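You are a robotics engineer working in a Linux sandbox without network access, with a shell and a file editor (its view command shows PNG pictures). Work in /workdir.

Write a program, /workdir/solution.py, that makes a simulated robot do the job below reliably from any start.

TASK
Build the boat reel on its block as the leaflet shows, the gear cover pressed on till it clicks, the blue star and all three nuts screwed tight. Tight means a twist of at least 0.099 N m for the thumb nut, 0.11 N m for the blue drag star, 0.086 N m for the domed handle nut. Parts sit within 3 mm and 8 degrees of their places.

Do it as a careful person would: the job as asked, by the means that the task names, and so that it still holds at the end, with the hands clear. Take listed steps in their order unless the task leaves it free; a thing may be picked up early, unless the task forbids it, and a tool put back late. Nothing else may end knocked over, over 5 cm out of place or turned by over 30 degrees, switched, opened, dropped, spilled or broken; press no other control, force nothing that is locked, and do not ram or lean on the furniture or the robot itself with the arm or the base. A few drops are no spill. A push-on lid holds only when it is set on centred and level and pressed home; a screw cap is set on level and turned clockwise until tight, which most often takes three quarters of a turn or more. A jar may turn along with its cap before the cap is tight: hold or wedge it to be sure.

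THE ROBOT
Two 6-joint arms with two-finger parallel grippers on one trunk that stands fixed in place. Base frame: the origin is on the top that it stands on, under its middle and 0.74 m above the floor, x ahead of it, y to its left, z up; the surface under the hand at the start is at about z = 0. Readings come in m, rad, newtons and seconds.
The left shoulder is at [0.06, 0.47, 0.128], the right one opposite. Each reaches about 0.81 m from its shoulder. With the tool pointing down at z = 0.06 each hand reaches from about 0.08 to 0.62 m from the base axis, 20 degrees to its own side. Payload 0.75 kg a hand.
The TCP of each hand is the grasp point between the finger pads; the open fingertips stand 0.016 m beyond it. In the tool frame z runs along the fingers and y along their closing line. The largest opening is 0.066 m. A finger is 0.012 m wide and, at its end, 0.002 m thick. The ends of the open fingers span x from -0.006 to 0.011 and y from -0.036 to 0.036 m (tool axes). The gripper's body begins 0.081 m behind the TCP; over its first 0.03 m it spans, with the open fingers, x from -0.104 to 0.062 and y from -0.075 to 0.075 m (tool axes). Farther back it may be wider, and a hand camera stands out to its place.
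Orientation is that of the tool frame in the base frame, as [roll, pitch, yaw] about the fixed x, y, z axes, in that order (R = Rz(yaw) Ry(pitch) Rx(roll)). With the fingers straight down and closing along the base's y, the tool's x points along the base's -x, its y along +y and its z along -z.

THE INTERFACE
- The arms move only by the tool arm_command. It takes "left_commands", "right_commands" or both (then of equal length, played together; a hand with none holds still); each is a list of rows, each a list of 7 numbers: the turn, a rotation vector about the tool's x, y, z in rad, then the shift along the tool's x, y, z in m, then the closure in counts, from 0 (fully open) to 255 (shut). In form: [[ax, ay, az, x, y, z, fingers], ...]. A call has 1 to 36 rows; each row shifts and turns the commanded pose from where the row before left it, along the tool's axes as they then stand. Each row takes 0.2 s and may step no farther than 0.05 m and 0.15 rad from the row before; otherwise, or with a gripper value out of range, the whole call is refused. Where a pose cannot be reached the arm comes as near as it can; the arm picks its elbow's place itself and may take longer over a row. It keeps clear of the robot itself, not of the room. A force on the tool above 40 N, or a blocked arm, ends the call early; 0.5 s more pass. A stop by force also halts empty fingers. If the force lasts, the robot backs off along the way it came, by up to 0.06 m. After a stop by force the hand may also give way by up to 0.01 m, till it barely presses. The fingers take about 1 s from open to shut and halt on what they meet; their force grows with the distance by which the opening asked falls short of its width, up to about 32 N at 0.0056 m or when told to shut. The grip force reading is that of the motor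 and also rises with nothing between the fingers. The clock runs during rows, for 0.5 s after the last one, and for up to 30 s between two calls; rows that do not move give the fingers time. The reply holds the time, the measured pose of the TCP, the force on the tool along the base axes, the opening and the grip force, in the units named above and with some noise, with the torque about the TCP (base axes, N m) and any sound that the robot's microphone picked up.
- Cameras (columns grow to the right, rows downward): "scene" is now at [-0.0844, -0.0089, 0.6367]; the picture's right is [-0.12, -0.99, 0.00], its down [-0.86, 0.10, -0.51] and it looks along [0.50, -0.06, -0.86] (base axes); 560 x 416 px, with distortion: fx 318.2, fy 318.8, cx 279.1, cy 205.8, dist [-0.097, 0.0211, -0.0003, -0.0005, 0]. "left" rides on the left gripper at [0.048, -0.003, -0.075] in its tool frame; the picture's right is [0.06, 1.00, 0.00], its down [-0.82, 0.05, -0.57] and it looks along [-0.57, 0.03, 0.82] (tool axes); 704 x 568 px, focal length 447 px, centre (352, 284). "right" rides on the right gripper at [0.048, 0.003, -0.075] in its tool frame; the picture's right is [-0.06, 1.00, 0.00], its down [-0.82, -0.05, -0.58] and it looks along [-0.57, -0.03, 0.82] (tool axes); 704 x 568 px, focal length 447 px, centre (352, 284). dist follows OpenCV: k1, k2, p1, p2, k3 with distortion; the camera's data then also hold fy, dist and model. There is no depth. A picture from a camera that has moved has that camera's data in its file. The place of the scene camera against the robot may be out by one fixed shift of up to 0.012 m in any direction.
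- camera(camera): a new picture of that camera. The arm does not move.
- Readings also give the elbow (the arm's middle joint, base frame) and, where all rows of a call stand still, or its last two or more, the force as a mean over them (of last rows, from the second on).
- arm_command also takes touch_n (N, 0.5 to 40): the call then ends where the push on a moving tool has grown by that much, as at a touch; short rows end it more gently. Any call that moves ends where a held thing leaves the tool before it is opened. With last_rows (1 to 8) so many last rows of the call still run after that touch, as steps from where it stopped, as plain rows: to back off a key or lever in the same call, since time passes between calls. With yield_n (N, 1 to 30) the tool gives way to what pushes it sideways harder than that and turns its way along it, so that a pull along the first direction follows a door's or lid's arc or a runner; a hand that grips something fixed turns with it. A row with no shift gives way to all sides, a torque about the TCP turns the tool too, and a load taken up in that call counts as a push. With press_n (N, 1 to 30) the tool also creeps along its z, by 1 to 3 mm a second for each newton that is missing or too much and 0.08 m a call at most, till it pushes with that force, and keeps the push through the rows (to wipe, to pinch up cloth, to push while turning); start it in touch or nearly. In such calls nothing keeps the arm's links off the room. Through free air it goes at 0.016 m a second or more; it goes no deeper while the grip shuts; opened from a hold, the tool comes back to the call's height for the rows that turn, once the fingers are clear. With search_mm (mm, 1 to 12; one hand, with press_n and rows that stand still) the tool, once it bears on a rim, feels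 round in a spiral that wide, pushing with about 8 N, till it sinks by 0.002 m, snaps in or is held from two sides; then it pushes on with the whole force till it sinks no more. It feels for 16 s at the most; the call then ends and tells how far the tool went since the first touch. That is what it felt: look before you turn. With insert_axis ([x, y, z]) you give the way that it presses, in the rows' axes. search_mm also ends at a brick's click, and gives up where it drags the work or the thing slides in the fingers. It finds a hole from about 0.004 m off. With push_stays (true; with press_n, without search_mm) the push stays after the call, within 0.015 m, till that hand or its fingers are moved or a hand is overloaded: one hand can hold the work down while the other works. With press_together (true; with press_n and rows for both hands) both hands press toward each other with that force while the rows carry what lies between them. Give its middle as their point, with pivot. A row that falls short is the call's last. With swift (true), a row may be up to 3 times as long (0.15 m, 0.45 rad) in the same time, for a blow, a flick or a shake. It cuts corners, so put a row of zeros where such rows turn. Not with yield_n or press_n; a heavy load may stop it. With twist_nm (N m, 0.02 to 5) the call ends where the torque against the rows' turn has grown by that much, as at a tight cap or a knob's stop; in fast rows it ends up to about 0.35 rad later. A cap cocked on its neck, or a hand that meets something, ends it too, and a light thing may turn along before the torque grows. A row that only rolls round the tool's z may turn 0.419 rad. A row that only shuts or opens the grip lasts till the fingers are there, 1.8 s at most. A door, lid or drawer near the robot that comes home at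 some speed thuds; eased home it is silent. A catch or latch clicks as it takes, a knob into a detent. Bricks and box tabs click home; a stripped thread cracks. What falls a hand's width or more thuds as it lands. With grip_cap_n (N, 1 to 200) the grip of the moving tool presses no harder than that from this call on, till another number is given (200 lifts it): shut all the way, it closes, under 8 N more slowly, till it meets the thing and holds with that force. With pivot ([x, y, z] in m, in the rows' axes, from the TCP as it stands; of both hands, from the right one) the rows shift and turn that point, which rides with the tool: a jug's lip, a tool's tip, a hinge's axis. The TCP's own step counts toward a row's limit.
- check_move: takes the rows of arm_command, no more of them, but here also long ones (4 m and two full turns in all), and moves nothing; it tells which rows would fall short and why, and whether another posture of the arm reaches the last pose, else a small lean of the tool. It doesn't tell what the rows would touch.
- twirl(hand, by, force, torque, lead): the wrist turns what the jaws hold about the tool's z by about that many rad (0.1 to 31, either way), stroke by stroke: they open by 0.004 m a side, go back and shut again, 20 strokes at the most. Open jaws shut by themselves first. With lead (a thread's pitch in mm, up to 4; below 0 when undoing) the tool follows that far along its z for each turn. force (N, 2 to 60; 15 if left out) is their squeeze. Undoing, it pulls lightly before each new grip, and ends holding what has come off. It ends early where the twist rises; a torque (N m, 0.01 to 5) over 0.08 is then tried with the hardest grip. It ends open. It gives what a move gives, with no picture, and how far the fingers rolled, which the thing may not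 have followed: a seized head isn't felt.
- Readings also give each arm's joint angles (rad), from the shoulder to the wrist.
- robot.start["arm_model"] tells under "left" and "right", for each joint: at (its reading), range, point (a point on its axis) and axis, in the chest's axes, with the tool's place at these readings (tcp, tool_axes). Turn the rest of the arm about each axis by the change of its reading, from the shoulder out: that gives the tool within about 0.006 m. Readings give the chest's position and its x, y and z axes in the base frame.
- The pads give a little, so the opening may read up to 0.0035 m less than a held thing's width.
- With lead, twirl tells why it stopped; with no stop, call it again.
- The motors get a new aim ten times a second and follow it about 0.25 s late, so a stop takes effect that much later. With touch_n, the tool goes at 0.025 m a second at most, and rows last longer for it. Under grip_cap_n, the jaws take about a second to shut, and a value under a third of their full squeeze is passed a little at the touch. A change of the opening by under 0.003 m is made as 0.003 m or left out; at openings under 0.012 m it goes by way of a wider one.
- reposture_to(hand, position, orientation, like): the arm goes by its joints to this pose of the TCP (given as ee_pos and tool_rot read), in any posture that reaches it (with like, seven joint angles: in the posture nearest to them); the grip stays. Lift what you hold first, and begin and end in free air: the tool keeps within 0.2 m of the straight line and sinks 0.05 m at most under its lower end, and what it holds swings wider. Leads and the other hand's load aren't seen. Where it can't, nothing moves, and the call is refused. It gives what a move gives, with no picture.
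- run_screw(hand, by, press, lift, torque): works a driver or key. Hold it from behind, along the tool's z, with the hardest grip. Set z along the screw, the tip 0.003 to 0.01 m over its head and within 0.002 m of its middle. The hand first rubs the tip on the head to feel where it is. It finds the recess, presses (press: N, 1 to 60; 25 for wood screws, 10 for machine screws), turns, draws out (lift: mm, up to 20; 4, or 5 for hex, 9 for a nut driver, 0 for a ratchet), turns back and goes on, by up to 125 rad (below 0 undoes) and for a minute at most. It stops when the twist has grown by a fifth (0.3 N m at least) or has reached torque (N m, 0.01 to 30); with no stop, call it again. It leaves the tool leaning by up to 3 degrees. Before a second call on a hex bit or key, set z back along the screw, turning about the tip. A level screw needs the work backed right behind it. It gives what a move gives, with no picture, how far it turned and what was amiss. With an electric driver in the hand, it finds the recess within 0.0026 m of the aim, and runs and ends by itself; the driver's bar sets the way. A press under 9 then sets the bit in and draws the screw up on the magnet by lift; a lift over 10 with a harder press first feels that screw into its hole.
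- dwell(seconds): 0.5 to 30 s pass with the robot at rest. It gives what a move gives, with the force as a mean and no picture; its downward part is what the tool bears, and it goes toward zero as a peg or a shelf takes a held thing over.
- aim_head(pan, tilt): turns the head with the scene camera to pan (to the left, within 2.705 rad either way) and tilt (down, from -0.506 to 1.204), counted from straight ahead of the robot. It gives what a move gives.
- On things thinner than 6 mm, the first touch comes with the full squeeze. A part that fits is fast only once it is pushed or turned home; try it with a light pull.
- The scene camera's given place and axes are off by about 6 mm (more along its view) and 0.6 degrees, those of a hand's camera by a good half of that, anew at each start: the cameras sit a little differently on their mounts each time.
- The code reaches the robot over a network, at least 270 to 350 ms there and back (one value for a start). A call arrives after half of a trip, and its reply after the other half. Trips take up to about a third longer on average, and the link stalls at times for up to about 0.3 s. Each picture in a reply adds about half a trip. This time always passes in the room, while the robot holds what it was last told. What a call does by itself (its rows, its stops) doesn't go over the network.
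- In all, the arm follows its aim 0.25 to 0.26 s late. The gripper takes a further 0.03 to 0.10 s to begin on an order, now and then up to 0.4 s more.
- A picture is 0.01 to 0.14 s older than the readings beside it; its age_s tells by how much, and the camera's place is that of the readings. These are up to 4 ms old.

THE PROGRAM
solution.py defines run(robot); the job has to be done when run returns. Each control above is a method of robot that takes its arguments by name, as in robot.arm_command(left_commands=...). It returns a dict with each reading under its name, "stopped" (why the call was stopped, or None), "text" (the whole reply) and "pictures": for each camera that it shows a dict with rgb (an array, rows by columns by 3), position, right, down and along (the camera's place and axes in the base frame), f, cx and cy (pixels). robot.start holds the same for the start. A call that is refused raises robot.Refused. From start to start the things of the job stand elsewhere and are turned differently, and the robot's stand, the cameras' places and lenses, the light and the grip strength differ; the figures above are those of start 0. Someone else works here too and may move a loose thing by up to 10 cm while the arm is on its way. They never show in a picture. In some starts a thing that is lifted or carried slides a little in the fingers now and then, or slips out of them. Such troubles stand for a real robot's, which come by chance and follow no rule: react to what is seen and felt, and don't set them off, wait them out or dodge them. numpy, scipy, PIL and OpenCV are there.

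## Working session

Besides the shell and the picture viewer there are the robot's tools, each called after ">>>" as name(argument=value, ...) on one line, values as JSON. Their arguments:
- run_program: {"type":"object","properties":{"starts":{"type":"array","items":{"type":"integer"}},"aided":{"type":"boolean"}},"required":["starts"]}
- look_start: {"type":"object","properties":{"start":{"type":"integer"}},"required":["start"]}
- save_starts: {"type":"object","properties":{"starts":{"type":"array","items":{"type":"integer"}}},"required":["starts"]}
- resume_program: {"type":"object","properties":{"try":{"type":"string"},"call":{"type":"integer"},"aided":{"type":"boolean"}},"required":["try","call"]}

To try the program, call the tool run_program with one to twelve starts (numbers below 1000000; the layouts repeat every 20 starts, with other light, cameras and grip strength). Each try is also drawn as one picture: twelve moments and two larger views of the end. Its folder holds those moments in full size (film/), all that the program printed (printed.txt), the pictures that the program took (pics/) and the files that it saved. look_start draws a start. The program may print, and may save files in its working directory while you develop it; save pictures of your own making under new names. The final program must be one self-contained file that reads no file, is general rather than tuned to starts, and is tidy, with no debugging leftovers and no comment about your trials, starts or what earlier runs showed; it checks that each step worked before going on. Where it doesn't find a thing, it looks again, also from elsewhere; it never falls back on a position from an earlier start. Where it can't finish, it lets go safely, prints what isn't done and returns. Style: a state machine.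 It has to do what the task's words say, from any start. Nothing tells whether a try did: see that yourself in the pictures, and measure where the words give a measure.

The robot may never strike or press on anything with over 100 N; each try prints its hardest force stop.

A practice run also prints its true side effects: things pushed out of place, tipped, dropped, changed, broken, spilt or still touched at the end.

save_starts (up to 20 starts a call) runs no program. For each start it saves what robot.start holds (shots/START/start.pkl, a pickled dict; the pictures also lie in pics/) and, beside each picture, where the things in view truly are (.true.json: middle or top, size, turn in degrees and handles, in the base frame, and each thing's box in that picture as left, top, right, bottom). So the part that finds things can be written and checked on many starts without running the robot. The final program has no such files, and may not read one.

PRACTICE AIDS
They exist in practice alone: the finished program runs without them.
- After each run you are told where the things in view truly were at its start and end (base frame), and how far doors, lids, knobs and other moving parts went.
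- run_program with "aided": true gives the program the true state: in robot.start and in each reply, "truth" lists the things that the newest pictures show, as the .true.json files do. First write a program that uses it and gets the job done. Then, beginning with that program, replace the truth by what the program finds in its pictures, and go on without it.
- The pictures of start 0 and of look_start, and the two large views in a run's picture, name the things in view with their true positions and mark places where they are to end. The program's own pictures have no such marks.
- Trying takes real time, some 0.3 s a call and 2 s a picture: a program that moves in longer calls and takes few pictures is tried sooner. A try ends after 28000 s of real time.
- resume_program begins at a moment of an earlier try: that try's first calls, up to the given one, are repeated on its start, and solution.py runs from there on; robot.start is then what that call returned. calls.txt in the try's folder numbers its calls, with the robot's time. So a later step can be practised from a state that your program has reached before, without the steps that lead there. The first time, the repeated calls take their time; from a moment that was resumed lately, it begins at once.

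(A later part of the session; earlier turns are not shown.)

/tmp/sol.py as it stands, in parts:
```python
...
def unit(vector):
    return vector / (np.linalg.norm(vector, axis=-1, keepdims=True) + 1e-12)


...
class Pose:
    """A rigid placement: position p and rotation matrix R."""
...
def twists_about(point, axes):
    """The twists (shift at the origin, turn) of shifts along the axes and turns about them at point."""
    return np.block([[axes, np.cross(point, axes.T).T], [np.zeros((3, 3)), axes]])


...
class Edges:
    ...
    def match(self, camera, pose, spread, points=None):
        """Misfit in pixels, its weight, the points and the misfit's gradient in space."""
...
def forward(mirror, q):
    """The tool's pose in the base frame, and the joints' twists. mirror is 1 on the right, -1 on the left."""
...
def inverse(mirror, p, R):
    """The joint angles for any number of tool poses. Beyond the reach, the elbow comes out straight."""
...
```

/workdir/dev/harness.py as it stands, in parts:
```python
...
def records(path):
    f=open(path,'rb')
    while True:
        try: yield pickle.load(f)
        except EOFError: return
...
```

```bash
cd /workdir; for d in runs/034_*; do echo "== $d"; grep -E "^[A-Z_]+: |^RECOVER|CMP|refind|FIND_FRAME|Not done|built" $d/log.txt | cut -c1-200 | head -14; done | grep -v -E "^== runs/034_start5[17]" | head -120; cat tools/lowers.py; python tools/lowers.py 034
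```

```text
== runs/034_start40
  CMP OFF black gear cover [ -23. -287.   21.] [-0.4  0.4 -0.6] 21 1261
    FIND_FRAME 0.33/59 [0. 0. 0. 0. 0. 0.]
The reel is built.
== runs/034_start42
    FIND_FRAME 0.47/50 [0. 0. 0. 0. 0. 0.]
    look 50 refind l: arm [ 0.1 -0.1 -0. ] held side_plate [ 0.3  0.1  0.2 -0.1  1.7 -0.2] sup 0.82/138 frame 0.60/23 
  refind : t=379 gap 56.3 Mz 0.03 Fz -1 part [ 1.5 -3.9 21.7] tilt 17.1 yaw 1.0 tip [  1.7 -12.5  15.2] lean 11 roll -2.80 stopped in row 2 (left hand): it sank and bears again, or is held from
FIT: the side plate does not go on to its pin
RECOVER side plate left t=380 call 145 cpu 51 real 593 | stopped in row 2 (left hand): it sank and bears again, or is held from two sides; the commanded pose is now the measured one
PICK: the thumb nut is not where it was
RECOVER thumb nut left t=710 call 287 cpu 61 real 1193 | None
    look 121 refind l: arm [ 0.  -0.   0.2] held pinion [-0.1  0.1  0.1 -0.  -0.3  0. ] sup 0.86/17 frame 0.87/37 
  refind : t=1094 gap 10.9 Mz -0.09 Fz 7 part [-0.6  0.7  9. ] tilt 21.6 yaw 0.0 tip [ 7.2  0.3 14.5] lean 21 roll 0.41 stopped in row 2 (left hand): it sank and bears again, or is held from
FIT: the pinion does not go on to its pin
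RECOVER pinion left t=1095 call 474 cpu 83 real 1731 | stopped in row 2 (left hand): it sank and bears again, or is held from two sides; the commanded pose is now the measured one
    look 156 refind r: arm [0. 0. 0.] held gear_cover [ 0.3  0.2 -0.2 -0.1  0.  -0.1] sup 0.99/93 frame 0.87/46 
  refind : t=1324 gap 45.1 Mz 0.10 Fz 18 part [0.1 0.4 0.9] tilt 0.3 yaw 0.2 tip [-0.2  6.  10.1] lean 5 roll 2.67  heard: snap
  refind : t=1742 gap 15.6 Mz -0.07 Fz -3 part [-3.4  9.2  6.3] tilt 1.1 yaw -0.6 tip [-3.3 13.4  3.9] lean 12 roll -0.50 stopped in row 2 (right hand): it sank and bears again, or is held fro
== runs/034_start46
  CMP OFF brass spacer sleeve [  27. -296.    8.] [-52.9   7.3  12.8] 0 0
  CMP OFF thumb nut [-160.  269.    7.] [0.1 0.1 0.1] 90 5157
  CMP OFF black gear cover [-179. -232.   18.] [0.6 0.4 0.3] 16 802
    FIND_FRAME 0.30/56 [0. 0. 0. 0. 0. 0.]
    FIND_FRAME 0.42/111 [0. 0. 0. 0. 0. 0.]
    FIND_FRAME 0.34/100 [0. 0. 0. 0. 0. 0.]
    FIND_FRAME 0.15/64 [0. 0. 0. 0. 0. 0.]
    FIND_FRAME 0.36/70 [0. 0. 0. 0. 0. 0.]
    look 125 refind l: arm [-0.1  0.  -0.1] held black_disc [ 0.7 -0.  -0.1 -0.1 -4.2 -0.1] sup 0.62/44 frame 0.63/27 
  refind : t=1124 gap 28.9 Mz -0.02 Fz 3 part [-1.4  0.9 59.5] tilt 3.2 yaw 0.0 tip [ 2.4  1.  56.5] lean 10 roll 0.90 
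    FIND_FRAME 0.41/52 [0. 0. 0. 0. 0. 0.]
PICK: the sleeve is not where it was
RECOVER sleeve right t=1396 call 601 cpu 106 real 2059 | None
    FIND_FRAME 0.47/58 [0. 0. 0. 0. 0. 0.]
== runs/034_start48
  CMP OFF thumb nut [-181.  223.    8.] [ 0.7 -0.1 -0.7] 179 10313
    FIND_FRAME 0.45/92 [0. 0. 0. 0. 0. 0.]
    FIND_FRAME 0.48/79 [0. 0. 0. 0. 0. 0.]
    FIND_FRAME 0.42/58 [0. 0. 0. 0. 0. 0.]
  CMP OFF thumb nut [  20. -110.   21.] [ 0.4 -1.   0.8] 88 5157
    FIND_FRAME 0.39/57 [0. 0. 0. 0. 0. 0.]
    FIND_FRAME 0.47/79 [0. 0. 0. 0. 0. 0.]
    FIND_FRAME 0.12/53 [0. 0. 0. 0. 0. 0.]
    look 147 refind l: arm [-0.1 -0.   0.1] held black_disc [ 0.1 -0.  -0.2  0.3  0.6 -0. ] sup 0.64/28 frame 0.76/43 
  refind : t=1270 gap 28.8 Mz 0.06 Fz 9 part [1.7 0.3 0.7] tilt 9.2 yaw -0.7 tip [3.7 0.5 1.5] lean 10 roll 0.62 
FIT: the black disc does not go on to its pin
RECOVER black disc left t=1270 call 533 cpu 101 real 1908 | None
    look 173 refind r: arm [-0.   0.1 -0. ] held gear_cover [0.2 0.  0.8 0.1 0.4 0. ] sup 0.81/34 frame 0.75/54 ABSENT ['black disc 0.04/16', 'pinion 0.40/10']
  refind : t=1446 gap 44.2 Mz 0.11 Fz 24 part [  0.8   8.5 -13.9] tilt 16.8 yaw 3.0 tip [0.  7.1 0.7] lean 12 roll 2.79  heard: snap
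== runs/034_start49
  CMP OFF spool with yellow line [116. 252.  34.] [-5.6  0.7  1.8] 22 0
  CMP OFF black gear cover [-105. -288.   20.] [-0.6 -1.3 -0.2] 21 1261
PICK: the spool is not where it was
RECOVER spool left t=263 call 80 cpu 34 real 328 | None
    FIND_FRAME 0.27/56 [0. 0. 0. 0. 0. 0.]
  CMP OFF black gear cover [-105. -288.   20.] [-0.6 -1.3 -0.2] 21 1261
    look 146 refind r: arm [0. 0. 0.] held gear_cover [ 0.1 -0.2 -0.1  0.  -0.3  0. ] sup 0.78/65 frame 0.80/60 
  refind : t=1387 gap 44.5 Mz 0.00 Fz 25 part [-2.   5.3 -4.4] tilt 14.4 yaw -2.9 tip [-0.4  7.7  1.1] lean 21 roll 2.69  heard: snap
The reel is built.
PICK: the move with the spool was cut short
RECOVER spool left t=256 call 84 cpu 35 real 371 | out of reach
PICK: the move with the spool was cut short
RECOVER spool left t=283 call 96 cpu 36 real 404 | out of reach
PICK: the move with the spool was cut short
RECOVER spool left t=310 call 108 cpu 38 real 436 | out of reach
PICK: the move with the spool was cut short
RECOVER spool left t=336 call 120 cpu 40 real 465 | out of reach
PICK: the move with the spool was cut short
RECOVER spool left t=363 call 132 cpu 42 real 494 | out of reach
PICK: the move with the spool was cut short
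RECOVER spool left t=390 call 144 cpu 44 real 523 | out of reach
PICK: the move with the spool was cut short
RECOVER spool left t=417 call 156 cpu 45 real 551 | out of reach
== runs/034_start53
PICK: the thumb nut is not where it was
RECOVER thumb nut left t=680 call 263 cpu 56 real 1134 | None
    look 143 refind r: arm [ 0.   0.1 -0. ] held gear_cover [ 0.1  0.3 -0.2 -1.   0.1  0. ] sup 0.75/33 frame 0.73/33 ABSENT ['black disc 0.18/21', 'pinion 0.22/20']
  refind : t=1305 gap 44.4 Mz 0.07 Fz 25 part [ -0.1   6.9 -14.2] tilt 13.5 yaw -0.8 tip [-0.   5.7  0. ] lean 1 roll 2.87  heard: snap
The reel is built.
== runs/034_start54
    FIND_FRAME 0.39/57 [0. 0. 0. 0. 0. 0.]
    FIND_FRAME 0.49/56 [ 0.1  0.2  0.  -0.  -0.  -0. ]
CARRY: the crank lay badly in the fingers
RECOVER crank right t=1699 call 770 cpu 108 real 2739 | None
    FIND_FRAME 0.29/59 [0. 0. 0. 0. 0. 0.]
The reel is built.
== runs/034_start55
    look 32 refind l: arm [ 0.  -0.  -0.1] held spool [-0.2  0.   1.  -0.1  1.3 -0. ] sup 0.93/79 frame 0.83/155 
  refind : t=281 gap 46.7 Mz 0.01 Fz -4 part [-0.6 -2.6 68.1] tilt 0.4 yaw -1.9 tip [ 2.6 -2.5 94.7] lean 1 roll 0.20 
    FIND_FRAME 0.28/50 [0. 0. 0. 0. 0. 0.]
The reel is built.
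== runs/034_start56
  CMP OFF black gear cover [  53. -289.   20.] [ 0.9 -1.   0.2] 22 1318
The reel is built.
    FIND_FRAME 0.47/208 [ 4.6 -0.3  0.   0.   0.   0.3]
  CMP OFF brass spacer sleeve [ 125. -159.   22.] [  7.8 -70.7  -0.1] 0 0
    FIND_FRAME 0.50/86 [0. 0. 0. 0. 0. 0.]
    FIND_FRAME 0.49/85 [0. 0. 0. 0. 0. 0.]
    look 42 refind l: arm [ 0.  -0.1 -0.4] held side_plate [-0.5 -0.  -0.1  0.  -0.1 -0. ] sup 0.89/126 frame 0.28/31 
  refind : t=352 gap 56.2 Mz -0.01 Fz 2 part [-0.2  1.1 25.1] tilt 2.0 yaw -0.0 tip [-0.3 -7.8 30.2] lean 20 roll -2.72 
    look 47 refind l: arm [-0.  -0.   0.3] held side_plate [-0.3  0.   0.1  0.  -0.  -0. ] sup 0.90/121 frame 0.60/51 
  refind : t=382 gap 56.2 Mz -0.05 Fz 2 part [ 0.2  0.9 17.8] tilt 26.9 yaw 0.1 tip [  0.3 -10.1  18. ] lean 22 roll -2.69 stopped in row 2 (left hand): it sank and bears again, or is held from
FIT: the side plate does not go on to its pin
RECOVER side plate left t=383 call 142 cpu 70 real 543 | stopped in row 2 (left hand): it sank and bears again, or is held from two sides; the commanded pose is now the measured one
  refind : t=420 gap 56.2 Mz -0.11 Fz -2 part [ 0.4 -0.6 24.5] tilt 0.3 yaw 0.1 tip [  0.3 -10.1  29.8] lean 49 roll -1.98 
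  refind : t=435 gap 56.2 Mz 0.07 Fz -2 part [-0.3  0.2 23.8] tilt 0.5 yaw -0.4 tip [-0.4 -9.3 29. ] lean 49 roll -1.99 
  refind : t=455 gap 66.1 Mz 0.20 Fz -7 part [ 0.1  0.5 -0.4] tilt 3.7 yaw 1.6 tip [  0.6 -10.   39.8] lean 49 roll -2.05 
    look 114 refind r: arm [0.  0.  0.1] held pinion [ 0.3 -0.5  0.5  1.8 -1.4 -0. ] sup 0.74/15 frame 0.79/60 
== runs/034_start58
    FIND_FRAME 0.46/63 [0. 0. 0. 0. 0. 0.]
    FIND_FRAME 0.49/51 [0. 0. 0. 0. 0. 0.]
    look 192 refind r: arm [0. 0. 0.] held domed_nut [ 0.7  0.1 -0.3  0.6 -0.2  0.5] sup 0.85/20 frame 0.00/0 ABSENT ['leaflet 0.00/19']
  refind : t=1658 gap 14.1 Mz 0.02 Fz -1 part [159.3 -33.3   7.5] tilt 37.6 yaw 179.9 tip [158.8 -33.2   3. ] lean 2 roll -2.18 
CARRY: the domed nut lay badly in the fingers
RECOVER domed nut right t=1676 call 764 cpu 112 real 2686 | None
  CMP OFF domed handle nut [161. -34.   7.] [-0.8  0.1 -1. ] 6 0
The reel is built.
import sys,glob,re,numpy as np,collections
np.set_printoptions(precision=1,suppress=True,linewidth=200)
D=collections.defaultdict(list);P=collections.Counter()
for d in sorted(glob.glob(f'/workdir/runs/{sys.argv[1]}*')):
    k=None
    for l in open(d+'/log.txt'):
        m=re.match(r'([A-Z_]+) (.*?) (left|right) t=',l)
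        if m: k=m[2] if m[1]=='FIT' else None
        m=re.match(r'  (lower|press|centre) (\S+): .*Fz (\S+) part \[(.*?)\]',l)
        if m and k:
            p=list(map(float,m[4].split()))
            if m[1]=='press': P[last]+=1
            else: last=(k,m[1][0],round(float(m[2]))); D[last].append([np.hypot(*p[:2]),p[2]-float(m[2]),float(m[3])])
for key in sorted(D,key=lambda k:(k[0],-k[2])):
    a=np.array(D[key]); print('%-11s %s %3d n=%2d'%(*key,len(a)),'lat',np.percentile(a[:,0],[50,90,100]),'lag',np.percentile(a[:,1],[0,50,90,100]),'Fz',np.percentile(a[:,2],[50,100]),'press',P[key])
black disc  c  49 n=12 lat [0.2 0.4 0.9] lag [-1.9 -0.1  0.3  0.3] Fz [0.5 3. ] press 1
black disc  l  40 n= 9 lat [0.8 1.9 2. ] lag [-2.8 -0.6  2.2  2.7] Fz [2. 3.] press 0
black disc  c  38 n= 9 lat [0.3 0.5 1. ] lag [-0.8  0.2  0.6  0.9] Fz [-1.  3.] press 1
crank       c  12 n=12 lat [0.3 0.4 0.4] lag [-0.5  0.5  0.9  1.2] Fz [-0.5  3. ] press 3
domed nut   c   9 n=10 lat [0.3 0.4 0.4] lag [-2.2 -0.3  0.4  0.4] Fz [0. 1.] press 1
drag star   c  25 n=10 lat [0.3 0.3 0.4] lag [-2.3  0.   0.5  0.6] Fz [-2.  1.] press 0
drag star   l  16 n= 9 lat [0.6 1.3 1.4] lag [-3.5 -0.4  2.3  2.4] Fz [1. 3.] press 0
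drag star   c  14 n= 9 lat [0.2 0.3 0.4] lag [-0.5  0.2  0.7  1.3] Fz [-2.  3.] press 2
gear cover  c  58 n=10 lat [0.3 0.4 0.4] lag [-1.5 -0.1  0.3  1.1] Fz [-0.5  1. ] press 0
gear cover  l   9 n=10 lat [0.5 1.2 1.6] lag [-0.7  1.1  2.   2.4] Fz [4. 6.] press 0
gear cover  c   8 n=10 lat [0.3 0.4 0.4] lag [0.  0.3 0.9 1.5] Fz [-0.5  3. ] press 0
main gear   c  58 n=11 lat [0.3 0.4 0.4] lag [-1.2  0.2  0.3  1.3] Fz [-1.  4.] press 4
main gear   l  48 n= 7 lat [0.9 1.8 1.9] lag [-2.5 -0.4  2.5  2.7] Fz [1. 3.] press 0
main gear   c  48 n= 7 lat [0.3 0.5 0.6] lag [-0.1  0.2  0.5  0.7] Fz [0. 2.] press 2
pinion      c  16 n=12 lat [0.2 0.4 1. ] lag [-1.   0.   0.4  0.6] Fz [-1.  4.] press 5
side plate  c  24 n=13 lat [0.2 0.4 0.4] lag [-0.7 -0.1  0.4  1.2] Fz [-1.  3.] press 5
sleeve      c  41 n=10 lat [0.3 0.4 0.7] lag [-0.4 -0.1  1.   1. ] Fz [0. 3.] press 0
sleeve      l  32 n= 8 lat [0.6 1.2 2.2] lag [-4.4 -0.7 -0.3  0. ] Fz [2. 3.] press 0
sleeve      c  30 n= 8 lat [0.3 0.4 0.4] lag [-1.5  0.2  0.3  0.4] Fz [-1.5  2. ] press 0
spool       c  65 n=11 lat [0.3 0.4 0.4] lag [-1.3  0.1  0.3  0.5] Fz [-2.  2.] press 6
steel disc  c  45 n=10 lat [0.3 0.4 0.4] lag [-1.2  0.2  0.8  1.9] Fz [-1.  4.] press 1
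steel disc  l  36 n= 8 lat [0.7 1.4 1.8] lag [-2.1  0.1  0.5  0.5] Fz [1. 5.] press 0
steel disc  c  34 n= 8 lat [0.4 0.4 0.4] lag [-1.4  0.1  0.6  1.3] Fz [-1.  1.] press 1
thumb nut   c  12 n=22 lat [0.3 0.4 0.4] lag [-1.2  0.   0.4  0.7] Fz [-1.  2.] press 3
```

```bash
cd /workdir; cat > tools/eases.py <<'E'
import sys,glob,re,numpy as np,collections
np.set_printoptions(precision=1,suppress=True,linewidth=200)
D=collections.defaultdict(list); A=collections.defaultdict(list)
for d in sorted(glob.glob(f'/workdir/runs/{sys.argv[1]}*')):
    k=None; prev=None
    for l in open(d+'/log.txt'):
        m=re.match(r'([A-Z_]+) (.*?) (left|right) t=',l)
        if m: k=m[2] if m[1]=='FIT' else None; side=m[3]
        m=re.match(r'  (lower|press|centre|ease_down) (\S+): .*Fz (\S+) part \[(.*?)\]',l)
        if m and k:
            p=np.array(list(map(float,m[4].split())))
            if m[1]=='ease_down' and prev is not None and last=='centre':
                D[k,round(float(m[2]))].append([np.hypot(*p[:2]),p[2]-float(m[2]),float(m[3])]); A[d[-7:],side].append(np.hypot(*p[:2]))
            prev=p; last=m[1]
for key in sorted(D,key=lambda k:(k[0],-k[1])):
    a=np.array(D[key]); print('%-11s %3d n=%2d'%(*key,len(a)),'lat',np.percentile(a[:,0],[50,90,100]),'lag',np.percentile(a[:,1],[0,50,90,100]),'Fz',np.percentile(a[:,2],[50,100]))
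for k in A: print(k,np.array(A[k]))
E
python tools/eases.py 034
```

```text
black disc   42 n=12 lat [0.7 1.5 1.9] lag [-2.4  0.8  1.5  3.4] Fz [1. 3.]
black disc   32 n= 9 lat [0.3 1.  1.7] lag [-1.2  1.8  3.1  3.3] Fz [3. 6.]
crank         6 n=12 lat [0.4 0.9 1.4] lag [-1.1  2.   6.3  7.3] Fz [2. 8.]
drag star    18 n=10 lat [0.8 1.4 1.8] lag [-1.2  1.2  2.9  3. ] Fz [-1.  3.]
drag star     8 n= 9 lat [0.4 0.7 0.7] lag [0.  2.  3.2 3.7] Fz [2. 5.]
gear cover   51 n=10 lat [0.4 1.  1.6] lag [-0.9  1.6  2.   2.2] Fz [-1.  4.]
gear cover    1 n=10 lat [0.4 0.6 0.7] lag [0.5 1.2 1.5 1.7] Fz [1. 6.]
main gear    51 n=11 lat [0.4 0.7 1. ] lag [-1.3  0.9  2.9  6.5] Fz [1. 6.]
main gear    40 n= 7 lat [0.2 0.7 0.7] lag [-0.6  0.3  3.4  3.4] Fz [0. 3.]
pinion        9 n=12 lat [1.  1.6 1.9] lag [-1.7  2.5  6.1  6.3] Fz [ 3. 10.]
side plate   17 n=13 lat [0.9 1.9 2. ] lag [-0.4  2.   5.6  5.9] Fz [3. 9.]
sleeve       34 n=10 lat [0.8 1.2 1.4] lag [-1.8  1.1  2.1  3.2] Fz [0.5 5. ]
sleeve       24 n= 8 lat [0.5 0.6 0.6] lag [-0.7  1.7  2.3  2.5] Fz [1. 6.]
spool        58 n=11 lat [0.4 1.2 1.6] lag [-1.6  4.   4.9  5. ] Fz [1. 7.]
steel disc   38 n=10 lat [0.5 1.1 1.3] lag [-0.6  1.1  3.1  3.6] Fz [-0.  3.]
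steel disc   28 n= 8 lat [0.4 0.7 0.9] lag [-0.9  1.7  3.   3.4] Fz [2. 5.]
thumb nut     5 n=22 lat [0.3 0.7 1.2] lag [1.5 2.2 3.5 5.4] Fz [4. 9.]
('start40', 'left') [1.6 0.9 0.4 1.2 0.5 0.2]
('start40', 'right') [1.4 0.6 0.3 0.4 0.4 0.1 0.6 0.7 1.4 0.3 0.4]
('start42', 'right') [0.2 0.5 0.9 0.6 0.9 1.8 0.1 0.9 0.3 0.2]
('start42', 'left') [1.9 0.5 0.1 0.1 0.3 0.7 1.6 1.9 1.3]
('start46', 'left') [0.4 0.4 0.5 0.  0.3 0.2 0.4 0.6 0.2 0.3 0.3 0.4]
('start46', 'right') [0.8 0.6 0.2 0.9]
('start48', 'right') [1.  0.4 0.7 0.9 0.6 1.4 0.1 0.4]
('start48', 'left') [0.4 0.2 0.2 0.4 0.7 0.9 1.5 0.8 0.  1.  0.5]
('start49', 'left') [1.2 0.4 0.9 0.4 1.  0.2 0.5 0.5 0.8]
('start49', 'right') [1.3 0.9 0.6 0.6 0.9 0.1 0.5 0.5 0.4]
('start53', 'left') [0.3 1.  0.7 0.2 0.7 0.4 0.3]
('start53', 'right') [1.3 0.9 0.6 1.6 0.2 0.8 0.6 1.1 0.4 0.2]
('start54', 'left') [0.9 0.4 0.1 0.4 0.2 0.5 0.4 0.8 0.5 0.3 0.3 0.7 0.5]
('start54', 'right') [0.4 0.3 0.9 0.5 0.2]
('start55', 'left') [0.4 0.9 0.1 0.2 0.6 0.1 1.7]
('start55', 'right') [1.1 0.4 0.4 0.5 0.4 1.2 0.5 0.  0.7 1.4]
('start56', 'right') [0.7 0.4 0.7 0.4 0.4 0.1 1.4 0.2 0.7 0.7 0.4]
('start56', 'left') [0.4 0.5 0.1 0.2 0.3 0.6 0.2]
('start57', 'left') [0.3 2.  0.9 0.4 0.5]
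('start57', 'right') [0.4 1.5 1.9]
('start58', 'left') [0.3 1.7 0.2 0.1 0.2 0.6 0.9 0.1]
('start58', 'right') [0.4 0.3 0.3 0.4 0.7 0.5 0.6 0.3 0.5]
```

```bash
cd /workdir; cat src/35_parts.py
```

```text
# ---------------------------------------------------------------- the board and the reel's parts

BOARD_TOP, BOARD_HALF = 14 * MM, np.array([150, 275]) * MM
LEAFLET_SLOPE = 1.95
SPINDLE = np.array([-60.0, 0.0, 0.0]) * MM

# The pegs and rails on the board that hold parts ready: middle, half sizes and top, in mm.
STANDS = ((0, 180, 24, 38, 21), (85, 85, 6, 6, 25), (85, 0, 6, 6, 25), (-100, -194, 6, 6, 28),
          (80, -119, 13, 4, 21), (80, -181, 13, 4, 21))


def rounded(x, y0, y1, r0, r1):
    """A box from -x to x and y0 to y1, with corners of radius r0 at y0 and r1 at y1."""
    return np.vstack([arc(x - r1, y1 - r1, r1, 0, 90, 7), arc(r1 - x, y1 - r1, r1, 90, 180, 7),
                      arc(r0 - x, y0 + r0, r0, 180, 270, 9), arc(x - r0, y0 + r0, r0, 270, 360, 9)])


def board_shape():
    return Shape().screen(box(-150, 150, -275, 275), 0, 13.5).outline(box(-147, 147, -272, 272), 14, BLUE, 200)


def leaflet_shape():
    shape, slope = Shape().segment([0, -210, 1], [0, 210, 1], [-1, 0, 0], LIGHT, 60), np.array([1, 0, LEAFLET_SLOPE])
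    for side in (1, -1):
        foot = np.array([0, side * 210, 1])
        shape.segment(foot, foot + 45 * slope, [0, side, 0], LIGHT, 20)
    return shape


def frame_shape():
    shape, block, base = Shape(), box(-51.8, 51.8, -77.1, 62.6), rounded(28.8, -34, 33.4, 16.1, 13.7)
    shape.prism(block, 14, 28.8).outline(block, 28.8, DARK, 120)
    shape.prism(base, 28.8, 41).outline(base, 41, RED, 64)
    shape.prism(box(-22, 22, 28.3, 31.8), 58, 72).prism(box(-31, 31, 37, 39), 56, 70)
    for side in (1, -1):
        clamp = box(*sorted([side * 28, side * 44]), -21, 21)
        shape.prism(clamp, 28.8, 38.7).outline(clamp, 38.7, LIGHT, 40)
        shape.ring(side * 37.2, 11, 3.3, 42.5, count=12).ring(side * 37.2, -11, 3.3, 42.5, count=12)
        for x, y, radius in ((21.9, 23.7, 4.56), (18.9, -26.2, 3.7)):
            shape.cylinder(side * x, y, radius, 41, 84.5, flank=8).ring(side * x, y, radius, 84.5, count=16)
        shape.cylinder(side * 21.9, 23.7, 2.9, 84.5, 102.3, flank=5).ring(side * 21.9, 23.7, 2.5, 102.3, count=12)
    return shape.cylinder(0, 0, 2, 41, 106.6, flank=10).ring(0, 0, 2, 106.6, count=12).ring(0, 0, 4.56, 43.6, count=16)


def plate_shape():
    edge = rounded(28.7, -53.9, 33.1, 25.8, 13.9)
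    shape = Shape().prism(edge, 0, 8).outline(edge, 8, RED, 80).ring(0, 0, 2.9, 8, RED, 12, hole=True)
    for side in (1, -1):
        shape.ring(side * 21.9, 23.7, 3.6, 8, RED, 12, hole=True)
    shape.cylinder(0, -24.5, 3.95, 8, 53.5, flank=10).ring(0, -24.5, 3.95, 53.5, count=12)
    return shape.cylinder(0, -24.5, 2.5, 53.5, 64, flank=3).ring(0, -24.5, 2.5, 63.5, count=12)


def spool_shape():
    shape = Shape().cylinder(0, 0, 24.7, 0, 2.5).cylinder(0, 0, 23.1, 2.5, 37, BRASS, 8).cylinder(0, 0, 24.7, 37, 39.5)
    shape.ring(0, 0, 24.8, 39.4, count=48).ring(0, 0, 2.9, 39.4, count=16, hole=True)
    return shape.ring(0, 0, 23.2, 3.2, BRASS, 40).ring(0, 0, 24.8, 0.8, count=40)


def thumb_nut_shape():
    shape = Shape().cylinder(0, 0, 7.8, 4, 15, flank=5).cylinder(0, 0, 5.7, 0, 4, flank=2)
    shape.ring(0, 0, 7.8, 15, count=32).ring(0, 0, 3, 15, count=20, hole=True)
    return shape.ring(0, 0, 7.8, 4, count=24).ring(0, 0, 3, 0, count=20, hole=True).ring(0, 0, 5.7, 0, count=20)


def pinion_shape():
    shape = Shape().cylinder(0, 0, 6.3, 0, 13, flank=4).ring(0, 0, 6.2, 13, count=24, weight=0.5)
    return shape.ring(0, 0, 2.8, 13.1, count=20, hole=True).ring(0, 0, 2.8, 0, count=20, hole=True).ring(0, 0, 6.2, 0, weight=0.3)


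def gear_shape():
    shape = Shape().cylinder(0, 0, 17.6, 0, 9).ring(0, 0, 17.8, 9, BRASS, 48, weight=0.3).ring(0, 0, 17.8, 0, BRASS, 48, weight=0.3)
    return shape.ring(0, 0, 4.25, 9, count=24, hole=True)


def black_disc_shape():
    shape = Shape().cylinder(0, 0, 15.1, 0.5, 3.5).ring(0, 0, 4.25, 3.5, count=20, hole=True, weight=0.3)
    return shape.ring(0, 0, 15.1, 3.5, DARK, 40).ring(0, 0, 15.1, 0.5, DARK, 40)


def steel_disc_shape():
    return Shape().cylinder(0, 0, 14.8, 0, 4).ring(0, 0, 14.8, 4, count=40).ring(0, 0, 4.25, 4, count=20, hole=True)


def egg(big, small, apart):
    angle = math.degrees(math.asin((big - small) / apart))
    return np.vstack([arc(0, apart, small, angle, 180 - angle, 13), arc(0, 0, big, 180 - angle, 360 + angle, 29)])


def cover_shape():
    edge = egg(23.5, 12.35, 24.7)
    shape = Shape().prism(edge, 0, 21.6).outline(edge, 21.6, count=64).outline(edge, 0.2, count=48)
    return shape.ring(0, 0, 10.4, 22.3, BRASS, 24).ring(0, 0, 7.76, 22.3, BRASS, 20, hole=True)


def sleeve_shape():
    shape = Shape().cylinder(0, 0, 6.8, 0, 16, BRASS, 5)
    for z in (0.1, 15.9):
        shape.ring(0, 0, 6.8, z, count=28).ring(0, 0, 4.25, z, count=20, hole=True)
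    return shape


def star_shape():
    shape = Shape().ring(0, 0, 4.24, 8.9, BLUE, 16, hole=True)
    for k in range(5):
        turn = rot_z((72 * k - 90) * DEG)
        lobe = np.array([[11.1, -5.86, 0], [24.5, -4.5, 0], [26, -2.2, 0], [26, 2.2, 0], [24.5, 4.5, 0], [11.1, 5.86, 0]]) @ turn.T
        shape.prism(np.vstack([[0, 0], lobe[:, :2]]), 0, 8.9)
        for z, cue in ((0.2, BLUE), (8.9, ANY)):
            for first, outward, count in ((0, -turn[:, 1], 5), (2, turn[:, 0], 3), (4, turn[:, 1], 5)):
                shape.segment(lobe[first] + z * UP, lobe[first + 1] + z * UP, outward, cue, count)
    return shape


def crank_shape():
    bar = np.array([[8.86, 0], [6.27, 42], [-6.27, 42], [-8.86, 0], [-6.27, -42], [6.27, -42]])
    shape = Shape().prism(bar, 0, 4).ring(0, 0, 2.75, 4, count=16, hole=True)
    for end in (1, -1):
        shape.cylinder(0, end * 41, 8.1, 14, 24, DARK, 3).cylinder(0, end * 41, 5, 4, 14).ring(0, end * 41, 7, 26.5, DARK, 16)
        for side in (1, -1):
            shape.segment([side * 8.86, 0, 4], [side * 6.8, end * 33.6, 4], [side, 0, 0], count=12)
    return shape


def domed_nut_shape():
    shape = Shape().cylinder(0, 0, 7.8, 0, 9.8, BRASS, 4).cylinder(0, 0, 5, 9.8, 12.8)
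    return shape.ring(0, 0, 7.8, 9.8, BRASS, 32).ring(0, 0, 7.8, 0.2, count=24)
```

```bash
cd /workdir; cat dev/replay.py dev/seg.py dev/job.py; sed -n 1,60p dev/harness.py
```

```text
import sys,time,os; sys.path.insert(0,'/workdir/dev')
import lib, harness
from lib import *
os.makedirs('/workdir/ck/rp',exist_ok=True); os.chdir('/workdir/ck/rp')
exec(open('/workdir/dev/x3.py').read(),lib.__dict__); exec(open('/workdir/dev/job.py').read(),lib.__dict__)
def replay(run):
    try: lib.job(harness.Replay(glob.glob(f'/workdir/runs/{run}')[0]+'/rec.pkl'))
    except harness.End: pass
"""python seg.py RUN 'FROM state line' 'TO state line' [patch code]"""
import sys,re,io,contextlib; from replay import *
def segment(run,first,last):
    log=open(f'/workdir/runs/{run}/log.txt').read().split('\n'); i=next(k for k,l in enumerate(log) if l.startswith(first)); n=int(re.search(r'call (\d+)',log[i])[1])
    e=int(re.search(r'call (\d+)',next(l for l in log[i+1:] if l.startswith(last)))[1])
    rp=harness.Replay.__new__(harness.Replay); rp.L=[]
    for k,l in enumerate(harness.records(f'/workdir/runs/{run}/rec.pkl')):
        rp.L.append(l if k>=n-3 else None)
        if k>=e: break
    rp.n=n
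    class R:
        Refused=harness.Replay.Refused; n=0
        def __getattr__(s,a):
            if a.startswith('_'): raise AttributeError(a)
            return getattr(rp,a)
        def __reduce__(s): return (str,('robot',))
    try: lib.resume(R(),f'{run}/ck{n}')
    except harness.End: pass
if __name__=='__main__':
    if len(sys.argv)>4: exec(sys.argv[4],lib.__dict__)
    for run in sys.argv[1].split(','): segment('032_start'+run if '_' not in run else run,sys.argv[2],sys.argv[3])
def job(robot):
    try: run(robot)
    except Exception:
        import traceback; traceback.print_exc()
"""Development only: records all calls, replays them offline."""
import pickle, copy, numpy as np, cv2, os
def pack(r):
    r=dict(r)
    if r.get('pictures'): r['pictures']={k:dict(v,rgb=cv2.imencode('.png',np.ascontiguousarray(v['rgb']),[cv2.IMWRITE_PNG_COMPRESSION,1])[1]) for k,v in r['pictures'].items()}
    return r
def unpack(r):
    r=dict(r)
    if r.get('pictures'): r['pictures']={k:dict(v,rgb=cv2.imdecode(v['rgb'],1)) for k,v in r['pictures'].items()}
    return r
class Recorder:
    def __init__(s,robot,name='rec.pkl'):
        s._r=robot; s.start=robot.start; s.Refused=robot.Refused; s._f=open(name,'wb'); s.n=0; s.note('start',{},pack(robot.start))
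    def note(s,name,kw,r): pickle.dump((name,kw,r),s._f); s._f.flush()
    def __getattr__(s,name):
        if name.startswith('_'): raise AttributeError(name)
        def f(**kw):
            r=getattr(s._r,name)(**kw); s.n+=1; s.note(name,kw,pack(r)); return r
        return f
    def __reduce__(s): return (str,('robot',))
def records(path):
    f=open(path,'rb')
    while True:
        try: yield pickle.load(f)
        except EOFError: return
class End(Exception): pass
class Replay:
    """Gives back the recorded replies; calls are matched by name in order."""
    class Refused(Exception): pass
        s.L=[l for l in records(path) if l[0]!='note']; s.start=unpack(s.L[0][2]); s.n=0
    def note(s,*a): pass
    def __getattr__(s,name):
        if name.startswith('_'): raise AttributeError(name)
        def f(**kw):
            if s.n+1>=len(s.L): raise End()
            if name=='camera':
                while s.L[s.n+1][0]!='camera':
                    s.n+=1
                    if s.n+1>=len(s.L): raise End()
            elif s.L[s.n+1][0]=='camera':
                return next(l[2] for l in s.L[s.n::-1] if l[0]!='camera')
            s.n+=1; return unpack(s.L[s.n][2])
        return f
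    def __reduce__(s): return (str,('robot',))
```

```bash
cd /workdir; cat > dev/t_ease.py <<'E'
import sys,re,glob; sys.path.insert(0,'/workdir/dev')
import lib,harness
from lib import *
np.set_printoptions(precision=1,suppress=True,linewidth=220)
def rd(r,s): return Pose(r[s+'_ee_pos'],Rotation.from_euler('xyz',r[s+'_tool_rot']).as_matrix())
rows_out=[]
for d in sorted(glob.glob('/workdir/runs/034_*')):
    times=set()
    prev=None
    for l in open(d+'/log.txt'):
        m=re.match(r'  (lower|press|centre|ease_down) (\S+): t=(\d+).*Fz (\S+) part \[(.*?)\]',l)
        if m:
            if m[1]=='ease_down' and prev=='centre': times.add((int(m[3]),tuple(map(float,m[5].split()))))
            prev=m[1]
    aim={}; last={}
    for name,kw,r in harness.records(d+'/rec.pkl'):
        if name=='start':
            for s in('left','right'): aim[s]=rd(r,s); last[s]=r
            continue
        if name=='reposture_to': aim[kw['hand']]=Pose(kw['position'],Rotation.from_euler('xyz',kw['orientation']).as_matrix()); last[kw['hand']]=r
        if name!='arm_command': continue
        s='left' if 'left_commands' in kw else 'right'; mi=1 if s=='right' else -1
        a0=aim[s]
        for row in kw[s+'_commands']: aim[s]=aim[s]*Pose(row[3:6],rot(row[:3]))
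        hit=[p for t,p in times if abs(t-r['t'])<=0.5]
        if hit and 'press_n' not in kw:
            q=lambda p:inverse(mi,p.p,p.R)
            q0,q1=q(rd(last[s],s)),q(rd(r,s)); T=forward(mi,q1); tip=T[0]([0,0,.012]); J=(np.linalg.inv(twists_about(tip,np.eye(3)))@T[1])[:3]
            rad=unit((tip-SHOULDER*[1,mi,1])*[1,1,0]); tan=np.cross(UP,rad)
            dq=q1-q0
            print(d[-2:],s[0],'lat %.1f'%np.hypot(*hit[0][:2]),'dq',dq[:5]*1e3,'a0-q0',(q(a0)-q0)[:5]*1e3,'a1-q1',(q(aim[s])-q1)[:5]*1e3,'rad',((rad@J)*dq)[[1,2,3,4]]*1e3,'tan',((tan@J)*dq)[[0,3,4]]*1e3)
        last[s]=r
E
python dev/t_ease.py > /tmp/ease.txt; sort -k4 -n -r /tmp/ease.txt | head -45
```

```text
57 l lat 2.0 dq [  0.3   6.4  -0.4   2.  -10.7] a0-q0 [  0.6 -19.4  -4.2   5.8  -6.2] a1-q1 [  0.4 -11.2  -5.2   0.6  -0. ] rad [-0.1  0.1  0.   2.1] tan [-0.1 -0.4  0.2]
57 r lat 1.9 dq [ 1.  14.8 -5.   0.6 -2.9] a0-q0 [ -2.  -10.   -9.4  -5.1  -1.5] a1-q1 [-3.4 -9.7 -3.5 -3.   2. ] rad [ 0.4  1.2 -0.   0.6] tan [0.4 0.1 0. ]
42 l lat 1.9 dq [-1.7 11.5 -1.1 16.9 -4.2] a0-q0 [ -1.  -17.   -7.7  13.5  -4.3] a1-q1 [ 0.8 -0.1 -6.4 -2.4 -1.4] rad [-0.1  0.3  1.   0.6] tan [ 0.9 -1.4  0.6]
42 l lat 1.9 dq [ -1.2   2.8  -0.3   2.3 -10.3] a0-q0 [-2.1 -8.8 -8.2 -1.4 -8.5] a1-q1 [-1.2  2.7 -7.7  3.9 -0.5] rad [-0.   0.1  0.   2.1] tan [ 0.6 -0.4  0.1]
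42 r lat 1.8 dq [-0.1  7.3  6.8  1.4  1.4] a0-q0 [ -0.3 -29.3  -4.4  -0.4  -1.7] a1-q1 [ -0.5  -3.9 -11.2  -1.2   3.8] rad [ 0.2 -1.5  0.  -0.3] tan [-0.   0.3  0. ]
58 l lat 1.7 dq [  0.5   1.7   1.3  -0.3 -10.3] a0-q0 [  0.2  -8.2 -10.3   1.7   2.1] a1-q1 [ -0.2   4.8 -11.1   2.1   5.4] rad [-0.  -0.3 -0.   2.2] tan [-0.2  0.1  0. ]
55 l lat 1.7 dq [ 0.2  8.6 -0.7 -7.1 -6.2] a0-q0 [  4.5 -25.1   3.   -6.3  -3.2] a1-q1 [ 4.3 -8.7  4.5  0.6  1. ] rad [ 0.1  0.2 -0.1  1.3] tan [-0.1  1.4  0.2]
53 r lat 1.6 dq [-0.2 15.6 -1.3 -0.3  9.5] a0-q0 [ -2.7 -21.7 -11.9   0.3  -0.6] a1-q1 [ -2.1  -6.6 -11.    1.3  -3.1] rad [ 0.5  0.3 -0.  -2. ] tan [-0.1 -0.1  0. ]
42 l lat 1.6 dq [-1.1  5.1 -3.   3.4 -4.3] a0-q0 [ -0.3  -7.1 -10.1  -3.1  -0.1] a1-q1 [ 1.3  1.3 -7.4 -2.  -3.3] rad [-0.   0.8  0.   0.8] tan [ 0.6 -0.6  0.1]
40 l lat 1.6 dq [ 0.   8.6 -4.2  1.1 -1.8] a0-q0 [  0.7 -15.4  -2.5   1.4 -12.9] a1-q1 [ 0.3 -4.6  0.   1.2 -5.2] rad [0.  1.  0.  0.4] tan [-0.  -0.2  0. ]
57 r lat 1.5 dq [-1.7  7.9  0.6 -3.7 -3.4] a0-q0 [ -3.  -34.6  -7.   -2.    2.5] a1-q1 [-1.  -8.  -7.5  0.7  1.5] rad [-0.1 -0.2 -0.1  0.7] tan [-0.8 -0.8 -0. ]
48 l lat 1.5 dq [-2.8  7.7 -0.8 -1.1 -0.4] a0-q0 [ -1.1 -32.9  -8.8   3.8   0.3] a1-q1 [ 2.  -2.6 -7.6  4.1  2.1] rad [ 0.2  0.2 -0.   0.1] tan [1.3 0.2 0. ]
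56 r lat 1.4 dq [-1.8  7.3  1.5 -1.4 -6.3] a0-q0 [-1.6 -6.6 -8.9 -1.   1.4] a1-q1 [-0.3  0.9 -9.8 -0.4  4. ] rad [ 0.2 -0.4 -0.   1.3] tan [-0.8 -0.3 -0. ]
55 r lat 1.4 dq [-0.4 16.6  3.3  0.6  5. ] a0-q0 [ 0.5 -6.2 -8.2 -1.9  5.2] a1-q1 [  0.6  -6.8 -11.4  -0.6   2.5] rad [ 0.3 -0.8  0.  -1.1] tan [-0.2  0.1  0. ]
48 r lat 1.4 dq [ 0.2 11.1 -2.2  2.1 -3.2] a0-q0 [ -0.4 -33.4 -12.4   1.9   3.7] a1-q1 [ -0.7  -8.1 -10.3  -0.2   5.3] rad [0.3 0.5 0.  0.7] tan [ 0.1  0.4 -0. ]
40 r lat 1.4 dq [-0.2 12.2 -2.2 -6.6  7. ] a0-q0 [ -2.6 -29.2  -8.9  -2.5   0.3] a1-q1 [-2.1 -8.7 -7.2  3.4 -5. ] rad [ 0.2  0.6  0.1 -1.5] tan [-0.1 -1.4 -0. ]
40 r lat 1.4 dq [ 0.1 20.5 -7.8  1.8  2.5] a0-q0 [ -0.9 -21.4   0.7   2.2  -5.9] a1-q1 [ -1.4 -16.5   7.   -1.1 -12.2] rad [-0.5  2.1 -0.  -0.5] tan [ 0.1  0.4 -0. ]
53 r lat 1.3 dq [ 0.4 11.6 -2.1  0.4 -2.2] a0-q0 [ -1.5  -6.  -13.3   1.3  -4.9] a1-q1 [ -1.9  -2.8 -11.    0.8  -0.4] rad [-0.2  0.6  0.   0.5] tan [ 0.2  0.1 -0. ]
49 r lat 1.3 dq [ 2.1 12.3 -1.9 -1.8  7.7] a0-q0 [ -0.6 -25.2 -22.5   6.3  13.8] a1-q1 [ -2.   -0.6 -19.3   5.    6.5] rad [ 0.2  0.5 -0.  -1.6] tan [ 0.9 -0.4  0.1]
42 l lat 1.3 dq [-0.8 14.6  5.7  2.7  1.6] a0-q0 [ -1.  -37.4   6.2   4.2 -11.2] a1-q1 [  0.6  -7.2 -11.   -1.8   0.1] rad [ 0.3 -1.3  0.  -0.3] tan [ 0.4 -0.5 -0. ]
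55 r lat 1.2 dq [-0.4 14.5 -2.1  0.9 -2.9] a0-q0 [ 0.7 -6.  -7.9  1.   2.4] a1-q1 [ 0.7 -5.2 -3.5 -0.3 -0. ] rad [0.4 0.5 0.  0.6] tan [-0.2  0.2 -0. ]
49 l lat 1.2 dq [-0.8  5.8 -0.7  0.4 -4. ] a0-q0 [ -0.5 -17.5 -11.    2.1   0.9] a1-q1 [ 0.2  3.3 -9.8 -2.5  2.3] rad [0.  0.2 0.  0.8] tan [ 0.4 -0.1  0. ]
40 l lat 1.2 dq [ 1.2  7.1  0.2 -0.  -7.3] a0-q0 [ -1.5 -28.3 -10.4   4.1   2.9] a1-q1 [-2.3 -0.9 -9.9 -1.2 -1.6] rad [-0.1 -0.1  0.   1.6] tan [-0.6  0.  -0. ]
55 r lat 1.1 dq [-0.4  5.5 -1.3  1.9 -1.6] a0-q0 [ -1.4 -25.1  -2.5  -0.2 -12. ] a1-q1 [-1.1  0.6 -0.5 -1.5 -6.7] rad [-0.1  0.4  0.   0.3] tan [-0.2  0.4 -0. ]
53 r lat 1.1 dq [0.4 8.1 1.9 1.9 1.8] a0-q0 [  0.3 -29.6  -8.6   6.9   4.8] a1-q1 [  0.8  -0.5 -11.3  -2.9   4.7] rad [ 0.2 -0.5  0.  -0.4] tan [0.2 0.4 0. ]
53 l lat 1.0 dq [ 0.3  1.5  0.2  1.8 -4.3] a0-q0 [ -0.3 -27.7  -8.    3.3  -7.5] a1-q1 [-1.   2.1 -8.2  3.3  1.2] rad [-0.  -0.1 -0.   0.9] tan [-0.2 -0.4 -0. ]
49 l lat 1.0 dq [-0.4 13.8 -0.9 -5.8  1.4] a0-q0 [  2.2 -19.2 -11.   -5.   -4.7] a1-q1 [  2.4  -5.5 -11.4  -0.2   3.6] rad [ 0.3  0.2 -0.1 -0.3] tan [ 0.2  1.1 -0. ]
48 r lat 1.0 dq [-0.3 15.5 -0.3  3.5 -4.1] a0-q0 [  0.5 -16.   -5.5  -1.2  -8.1] a1-q1 [ 1.  -9.  -5.7 -3.9 -3.5] rad [0.2 0.1 0.1 0.7] tan [-0.1  0.5 -0.2]
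48 l lat 1.0 dq [-0.9  5.6  7.1  0.  -2.5] a0-q0 [ -0.5 -19.1  -9.7  -3.6   0.2] a1-q1 [  0.4   0.2 -13.9  -0.4   6.5] rad [ 0.1 -1.8  0.   0.5] tan [ 0.4 -0.   0. ]
58 l lat 0.9 dq [-0.8  6.5  5.4  2.1 -3.1] a0-q0 [ 2.  -7.6 -7.   1.2  1.2] a1-q1 [  2.9  -0.7 -14.2  -4.2   4.8] rad [ 0.1 -1.3  0.   0.6] tan [ 0.4 -0.4  0. ]
57 l lat 0.9 dq [-1.7  9.   1.2  5.2 -3.8] a0-q0 [  0.5 -18.9 -10.   -6.4  -4. ] a1-q1 [  1.7  -4.1 -12.   -2.2  -1.2] rad [-0.2 -0.4  0.2  0.4] tan [ 1.  -0.3  0.6]
55 l lat 0.9 dq [-2.1  7.9  1.9  1.4 -5.4] a0-q0 [ -1.2  -6.6 -11.6   0.3   2.9] a1-q1 [  0.7  -1.1 -11.9  -1.5  -2.2] rad [-0.2 -0.5  0.   1.1] tan [ 1.  -0.3  0.1]
54 r lat 0.9 dq [ 1.1 12.2 -2.1 -1.4  8.5] a0-q0 [  0.7 -34.2  -9.2   1.6   3.9] a1-q1 [-0.5 -8.9 -6.   2.9 -3.2] rad [ 0.2  0.4  0.  -1.8] tan [ 0.6 -0.3 -0. ]
54 l lat 0.9 dq [-0.   3.8  1.8  0.2 -6.5] a0-q0 [ -2.9 -13.9  -8.5   3.7   2.3] a1-q1 [-2.6  1.9 -9.7  3.2  0.3] rad [ 0.  -0.5 -0.   1.4] tan [ 0. -0. -0.]
53 r lat 0.9 dq [ 0.7  9.7 -0.   0.2  4.4] a0-q0 [ -3.1 -10.6 -13.3   2.5   6.9] a1-q1 [ -4.1  -4.6 -13.2   3.1   3.5] rad [ 0.2  0.   0.  -0.9] tan [0.3 0.  0. ]
49 r lat 0.9 dq [-0.2  8.8 -0.5  2.5 -3. ] a0-q0 [ -1.5 -25.8 -21.    6.    6.2] a1-q1 [ -1.4   3.7 -20.5   2.5  11.9] rad [0.1 0.1 0.  0.6] tan [-0.1  0.5 -0. ]
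49 r lat 0.9 dq [ 0.1 12.5 -0.2  0.2 -1.7] a0-q0 [-1.3 -7.4 -4.9  1.9 -4.7] a1-q1 [-1.1 -5.3 -4.7 -0.6  2.3] rad [0.3 0.1 0.  0.4] tan [ 0.  0. -0.]
49 l lat 0.9 dq [-0.6  9.4 -0.6 -0.9  2.2] a0-q0 [ -0.6 -23.8  -9.8  -2.9  -3. ] a1-q1 [-0.5  1.5 -9.   1.5 -7.3] rad [-0.2  0.2  0.  -0.5] tan [0.3 0.2 0. ]
48 r lat 0.9 dq [ 0.  11.9 -1.1  0.6  7.6] a0-q0 [  0.9 -18.1 -11.3   3.2   8.8] a1-q1 [  0.8  -4.6 -10.    3.    2.5] rad [ 0.4  0.2  0.  -1.6] tan [0.  0.1 0.2]
48 l lat 0.9 dq [-0.5 17.5  0.2 -2.1 -0.4] a0-q0 [-2.  -2.7 -6.7  0.7  3.7] a1-q1 [-1.5 -5.2 -8.6  3.1 -3.4] rad [-0.3 -0.1  0.   0.1] tan [ 0.2  0.4 -0. ]
46 r lat 0.9 dq [-0.4 15.7 -1.6  0.7  7.3] a0-q0 [ -0.7  -9.7 -10.1   4.8  -4.2] a1-q1 [ -0.1 -10.9  -9.7   1.3  -0.7] rad [ 0.2  0.4  0.  -1.5] tan [-0.2  0.1  0. ]
42 r lat 0.9 dq [-2.4  4.8 -1.9  4.4  1.5] a0-q0 [ -1.3 -32.8  -4.9  -0.4  -4.7] a1-q1 [ 0.6  6.2 -4.5  0.6  1.1] rad [ 0.2  0.4  0.1 -0.3] tan [-1.2  0.9  0.1]
42 r lat 0.9 dq [ 0.6 14.5  6.  -0.   0.1] a0-q0 [ -1.5 -24.6  -5.8   1.3   1.5] a1-q1 [ -2.3  -5.9 -13.    1.5   4.6] rad [ 0.5 -1.3 -0.  -0. ] tan [ 0.3 -0.   0. ]
42 r lat 0.9 dq [ 0.6  9.8  2.4 -0.1  2.2] a0-q0 [  1.1 -17.3  -8.   -0.1  -2.9] a1-q1 [  0.4  -1.6 -10.9   0.7   2.5] rad [ 0.5 -0.5 -0.  -0.5] tan [ 0.3 -0.   0. ]
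40 l lat 0.9 dq [-1.1 11.3  3.4 -1.1 -6.6] a0-q0 [-2.6 -9.6 -2.5  1.  -7.8] a1-q1 [  0.6  -6.7 -13.7  -0.6  -0.8] rad [-0.3 -0.9 -0.   1.3] tan [0.6 0.2 0.1]
```

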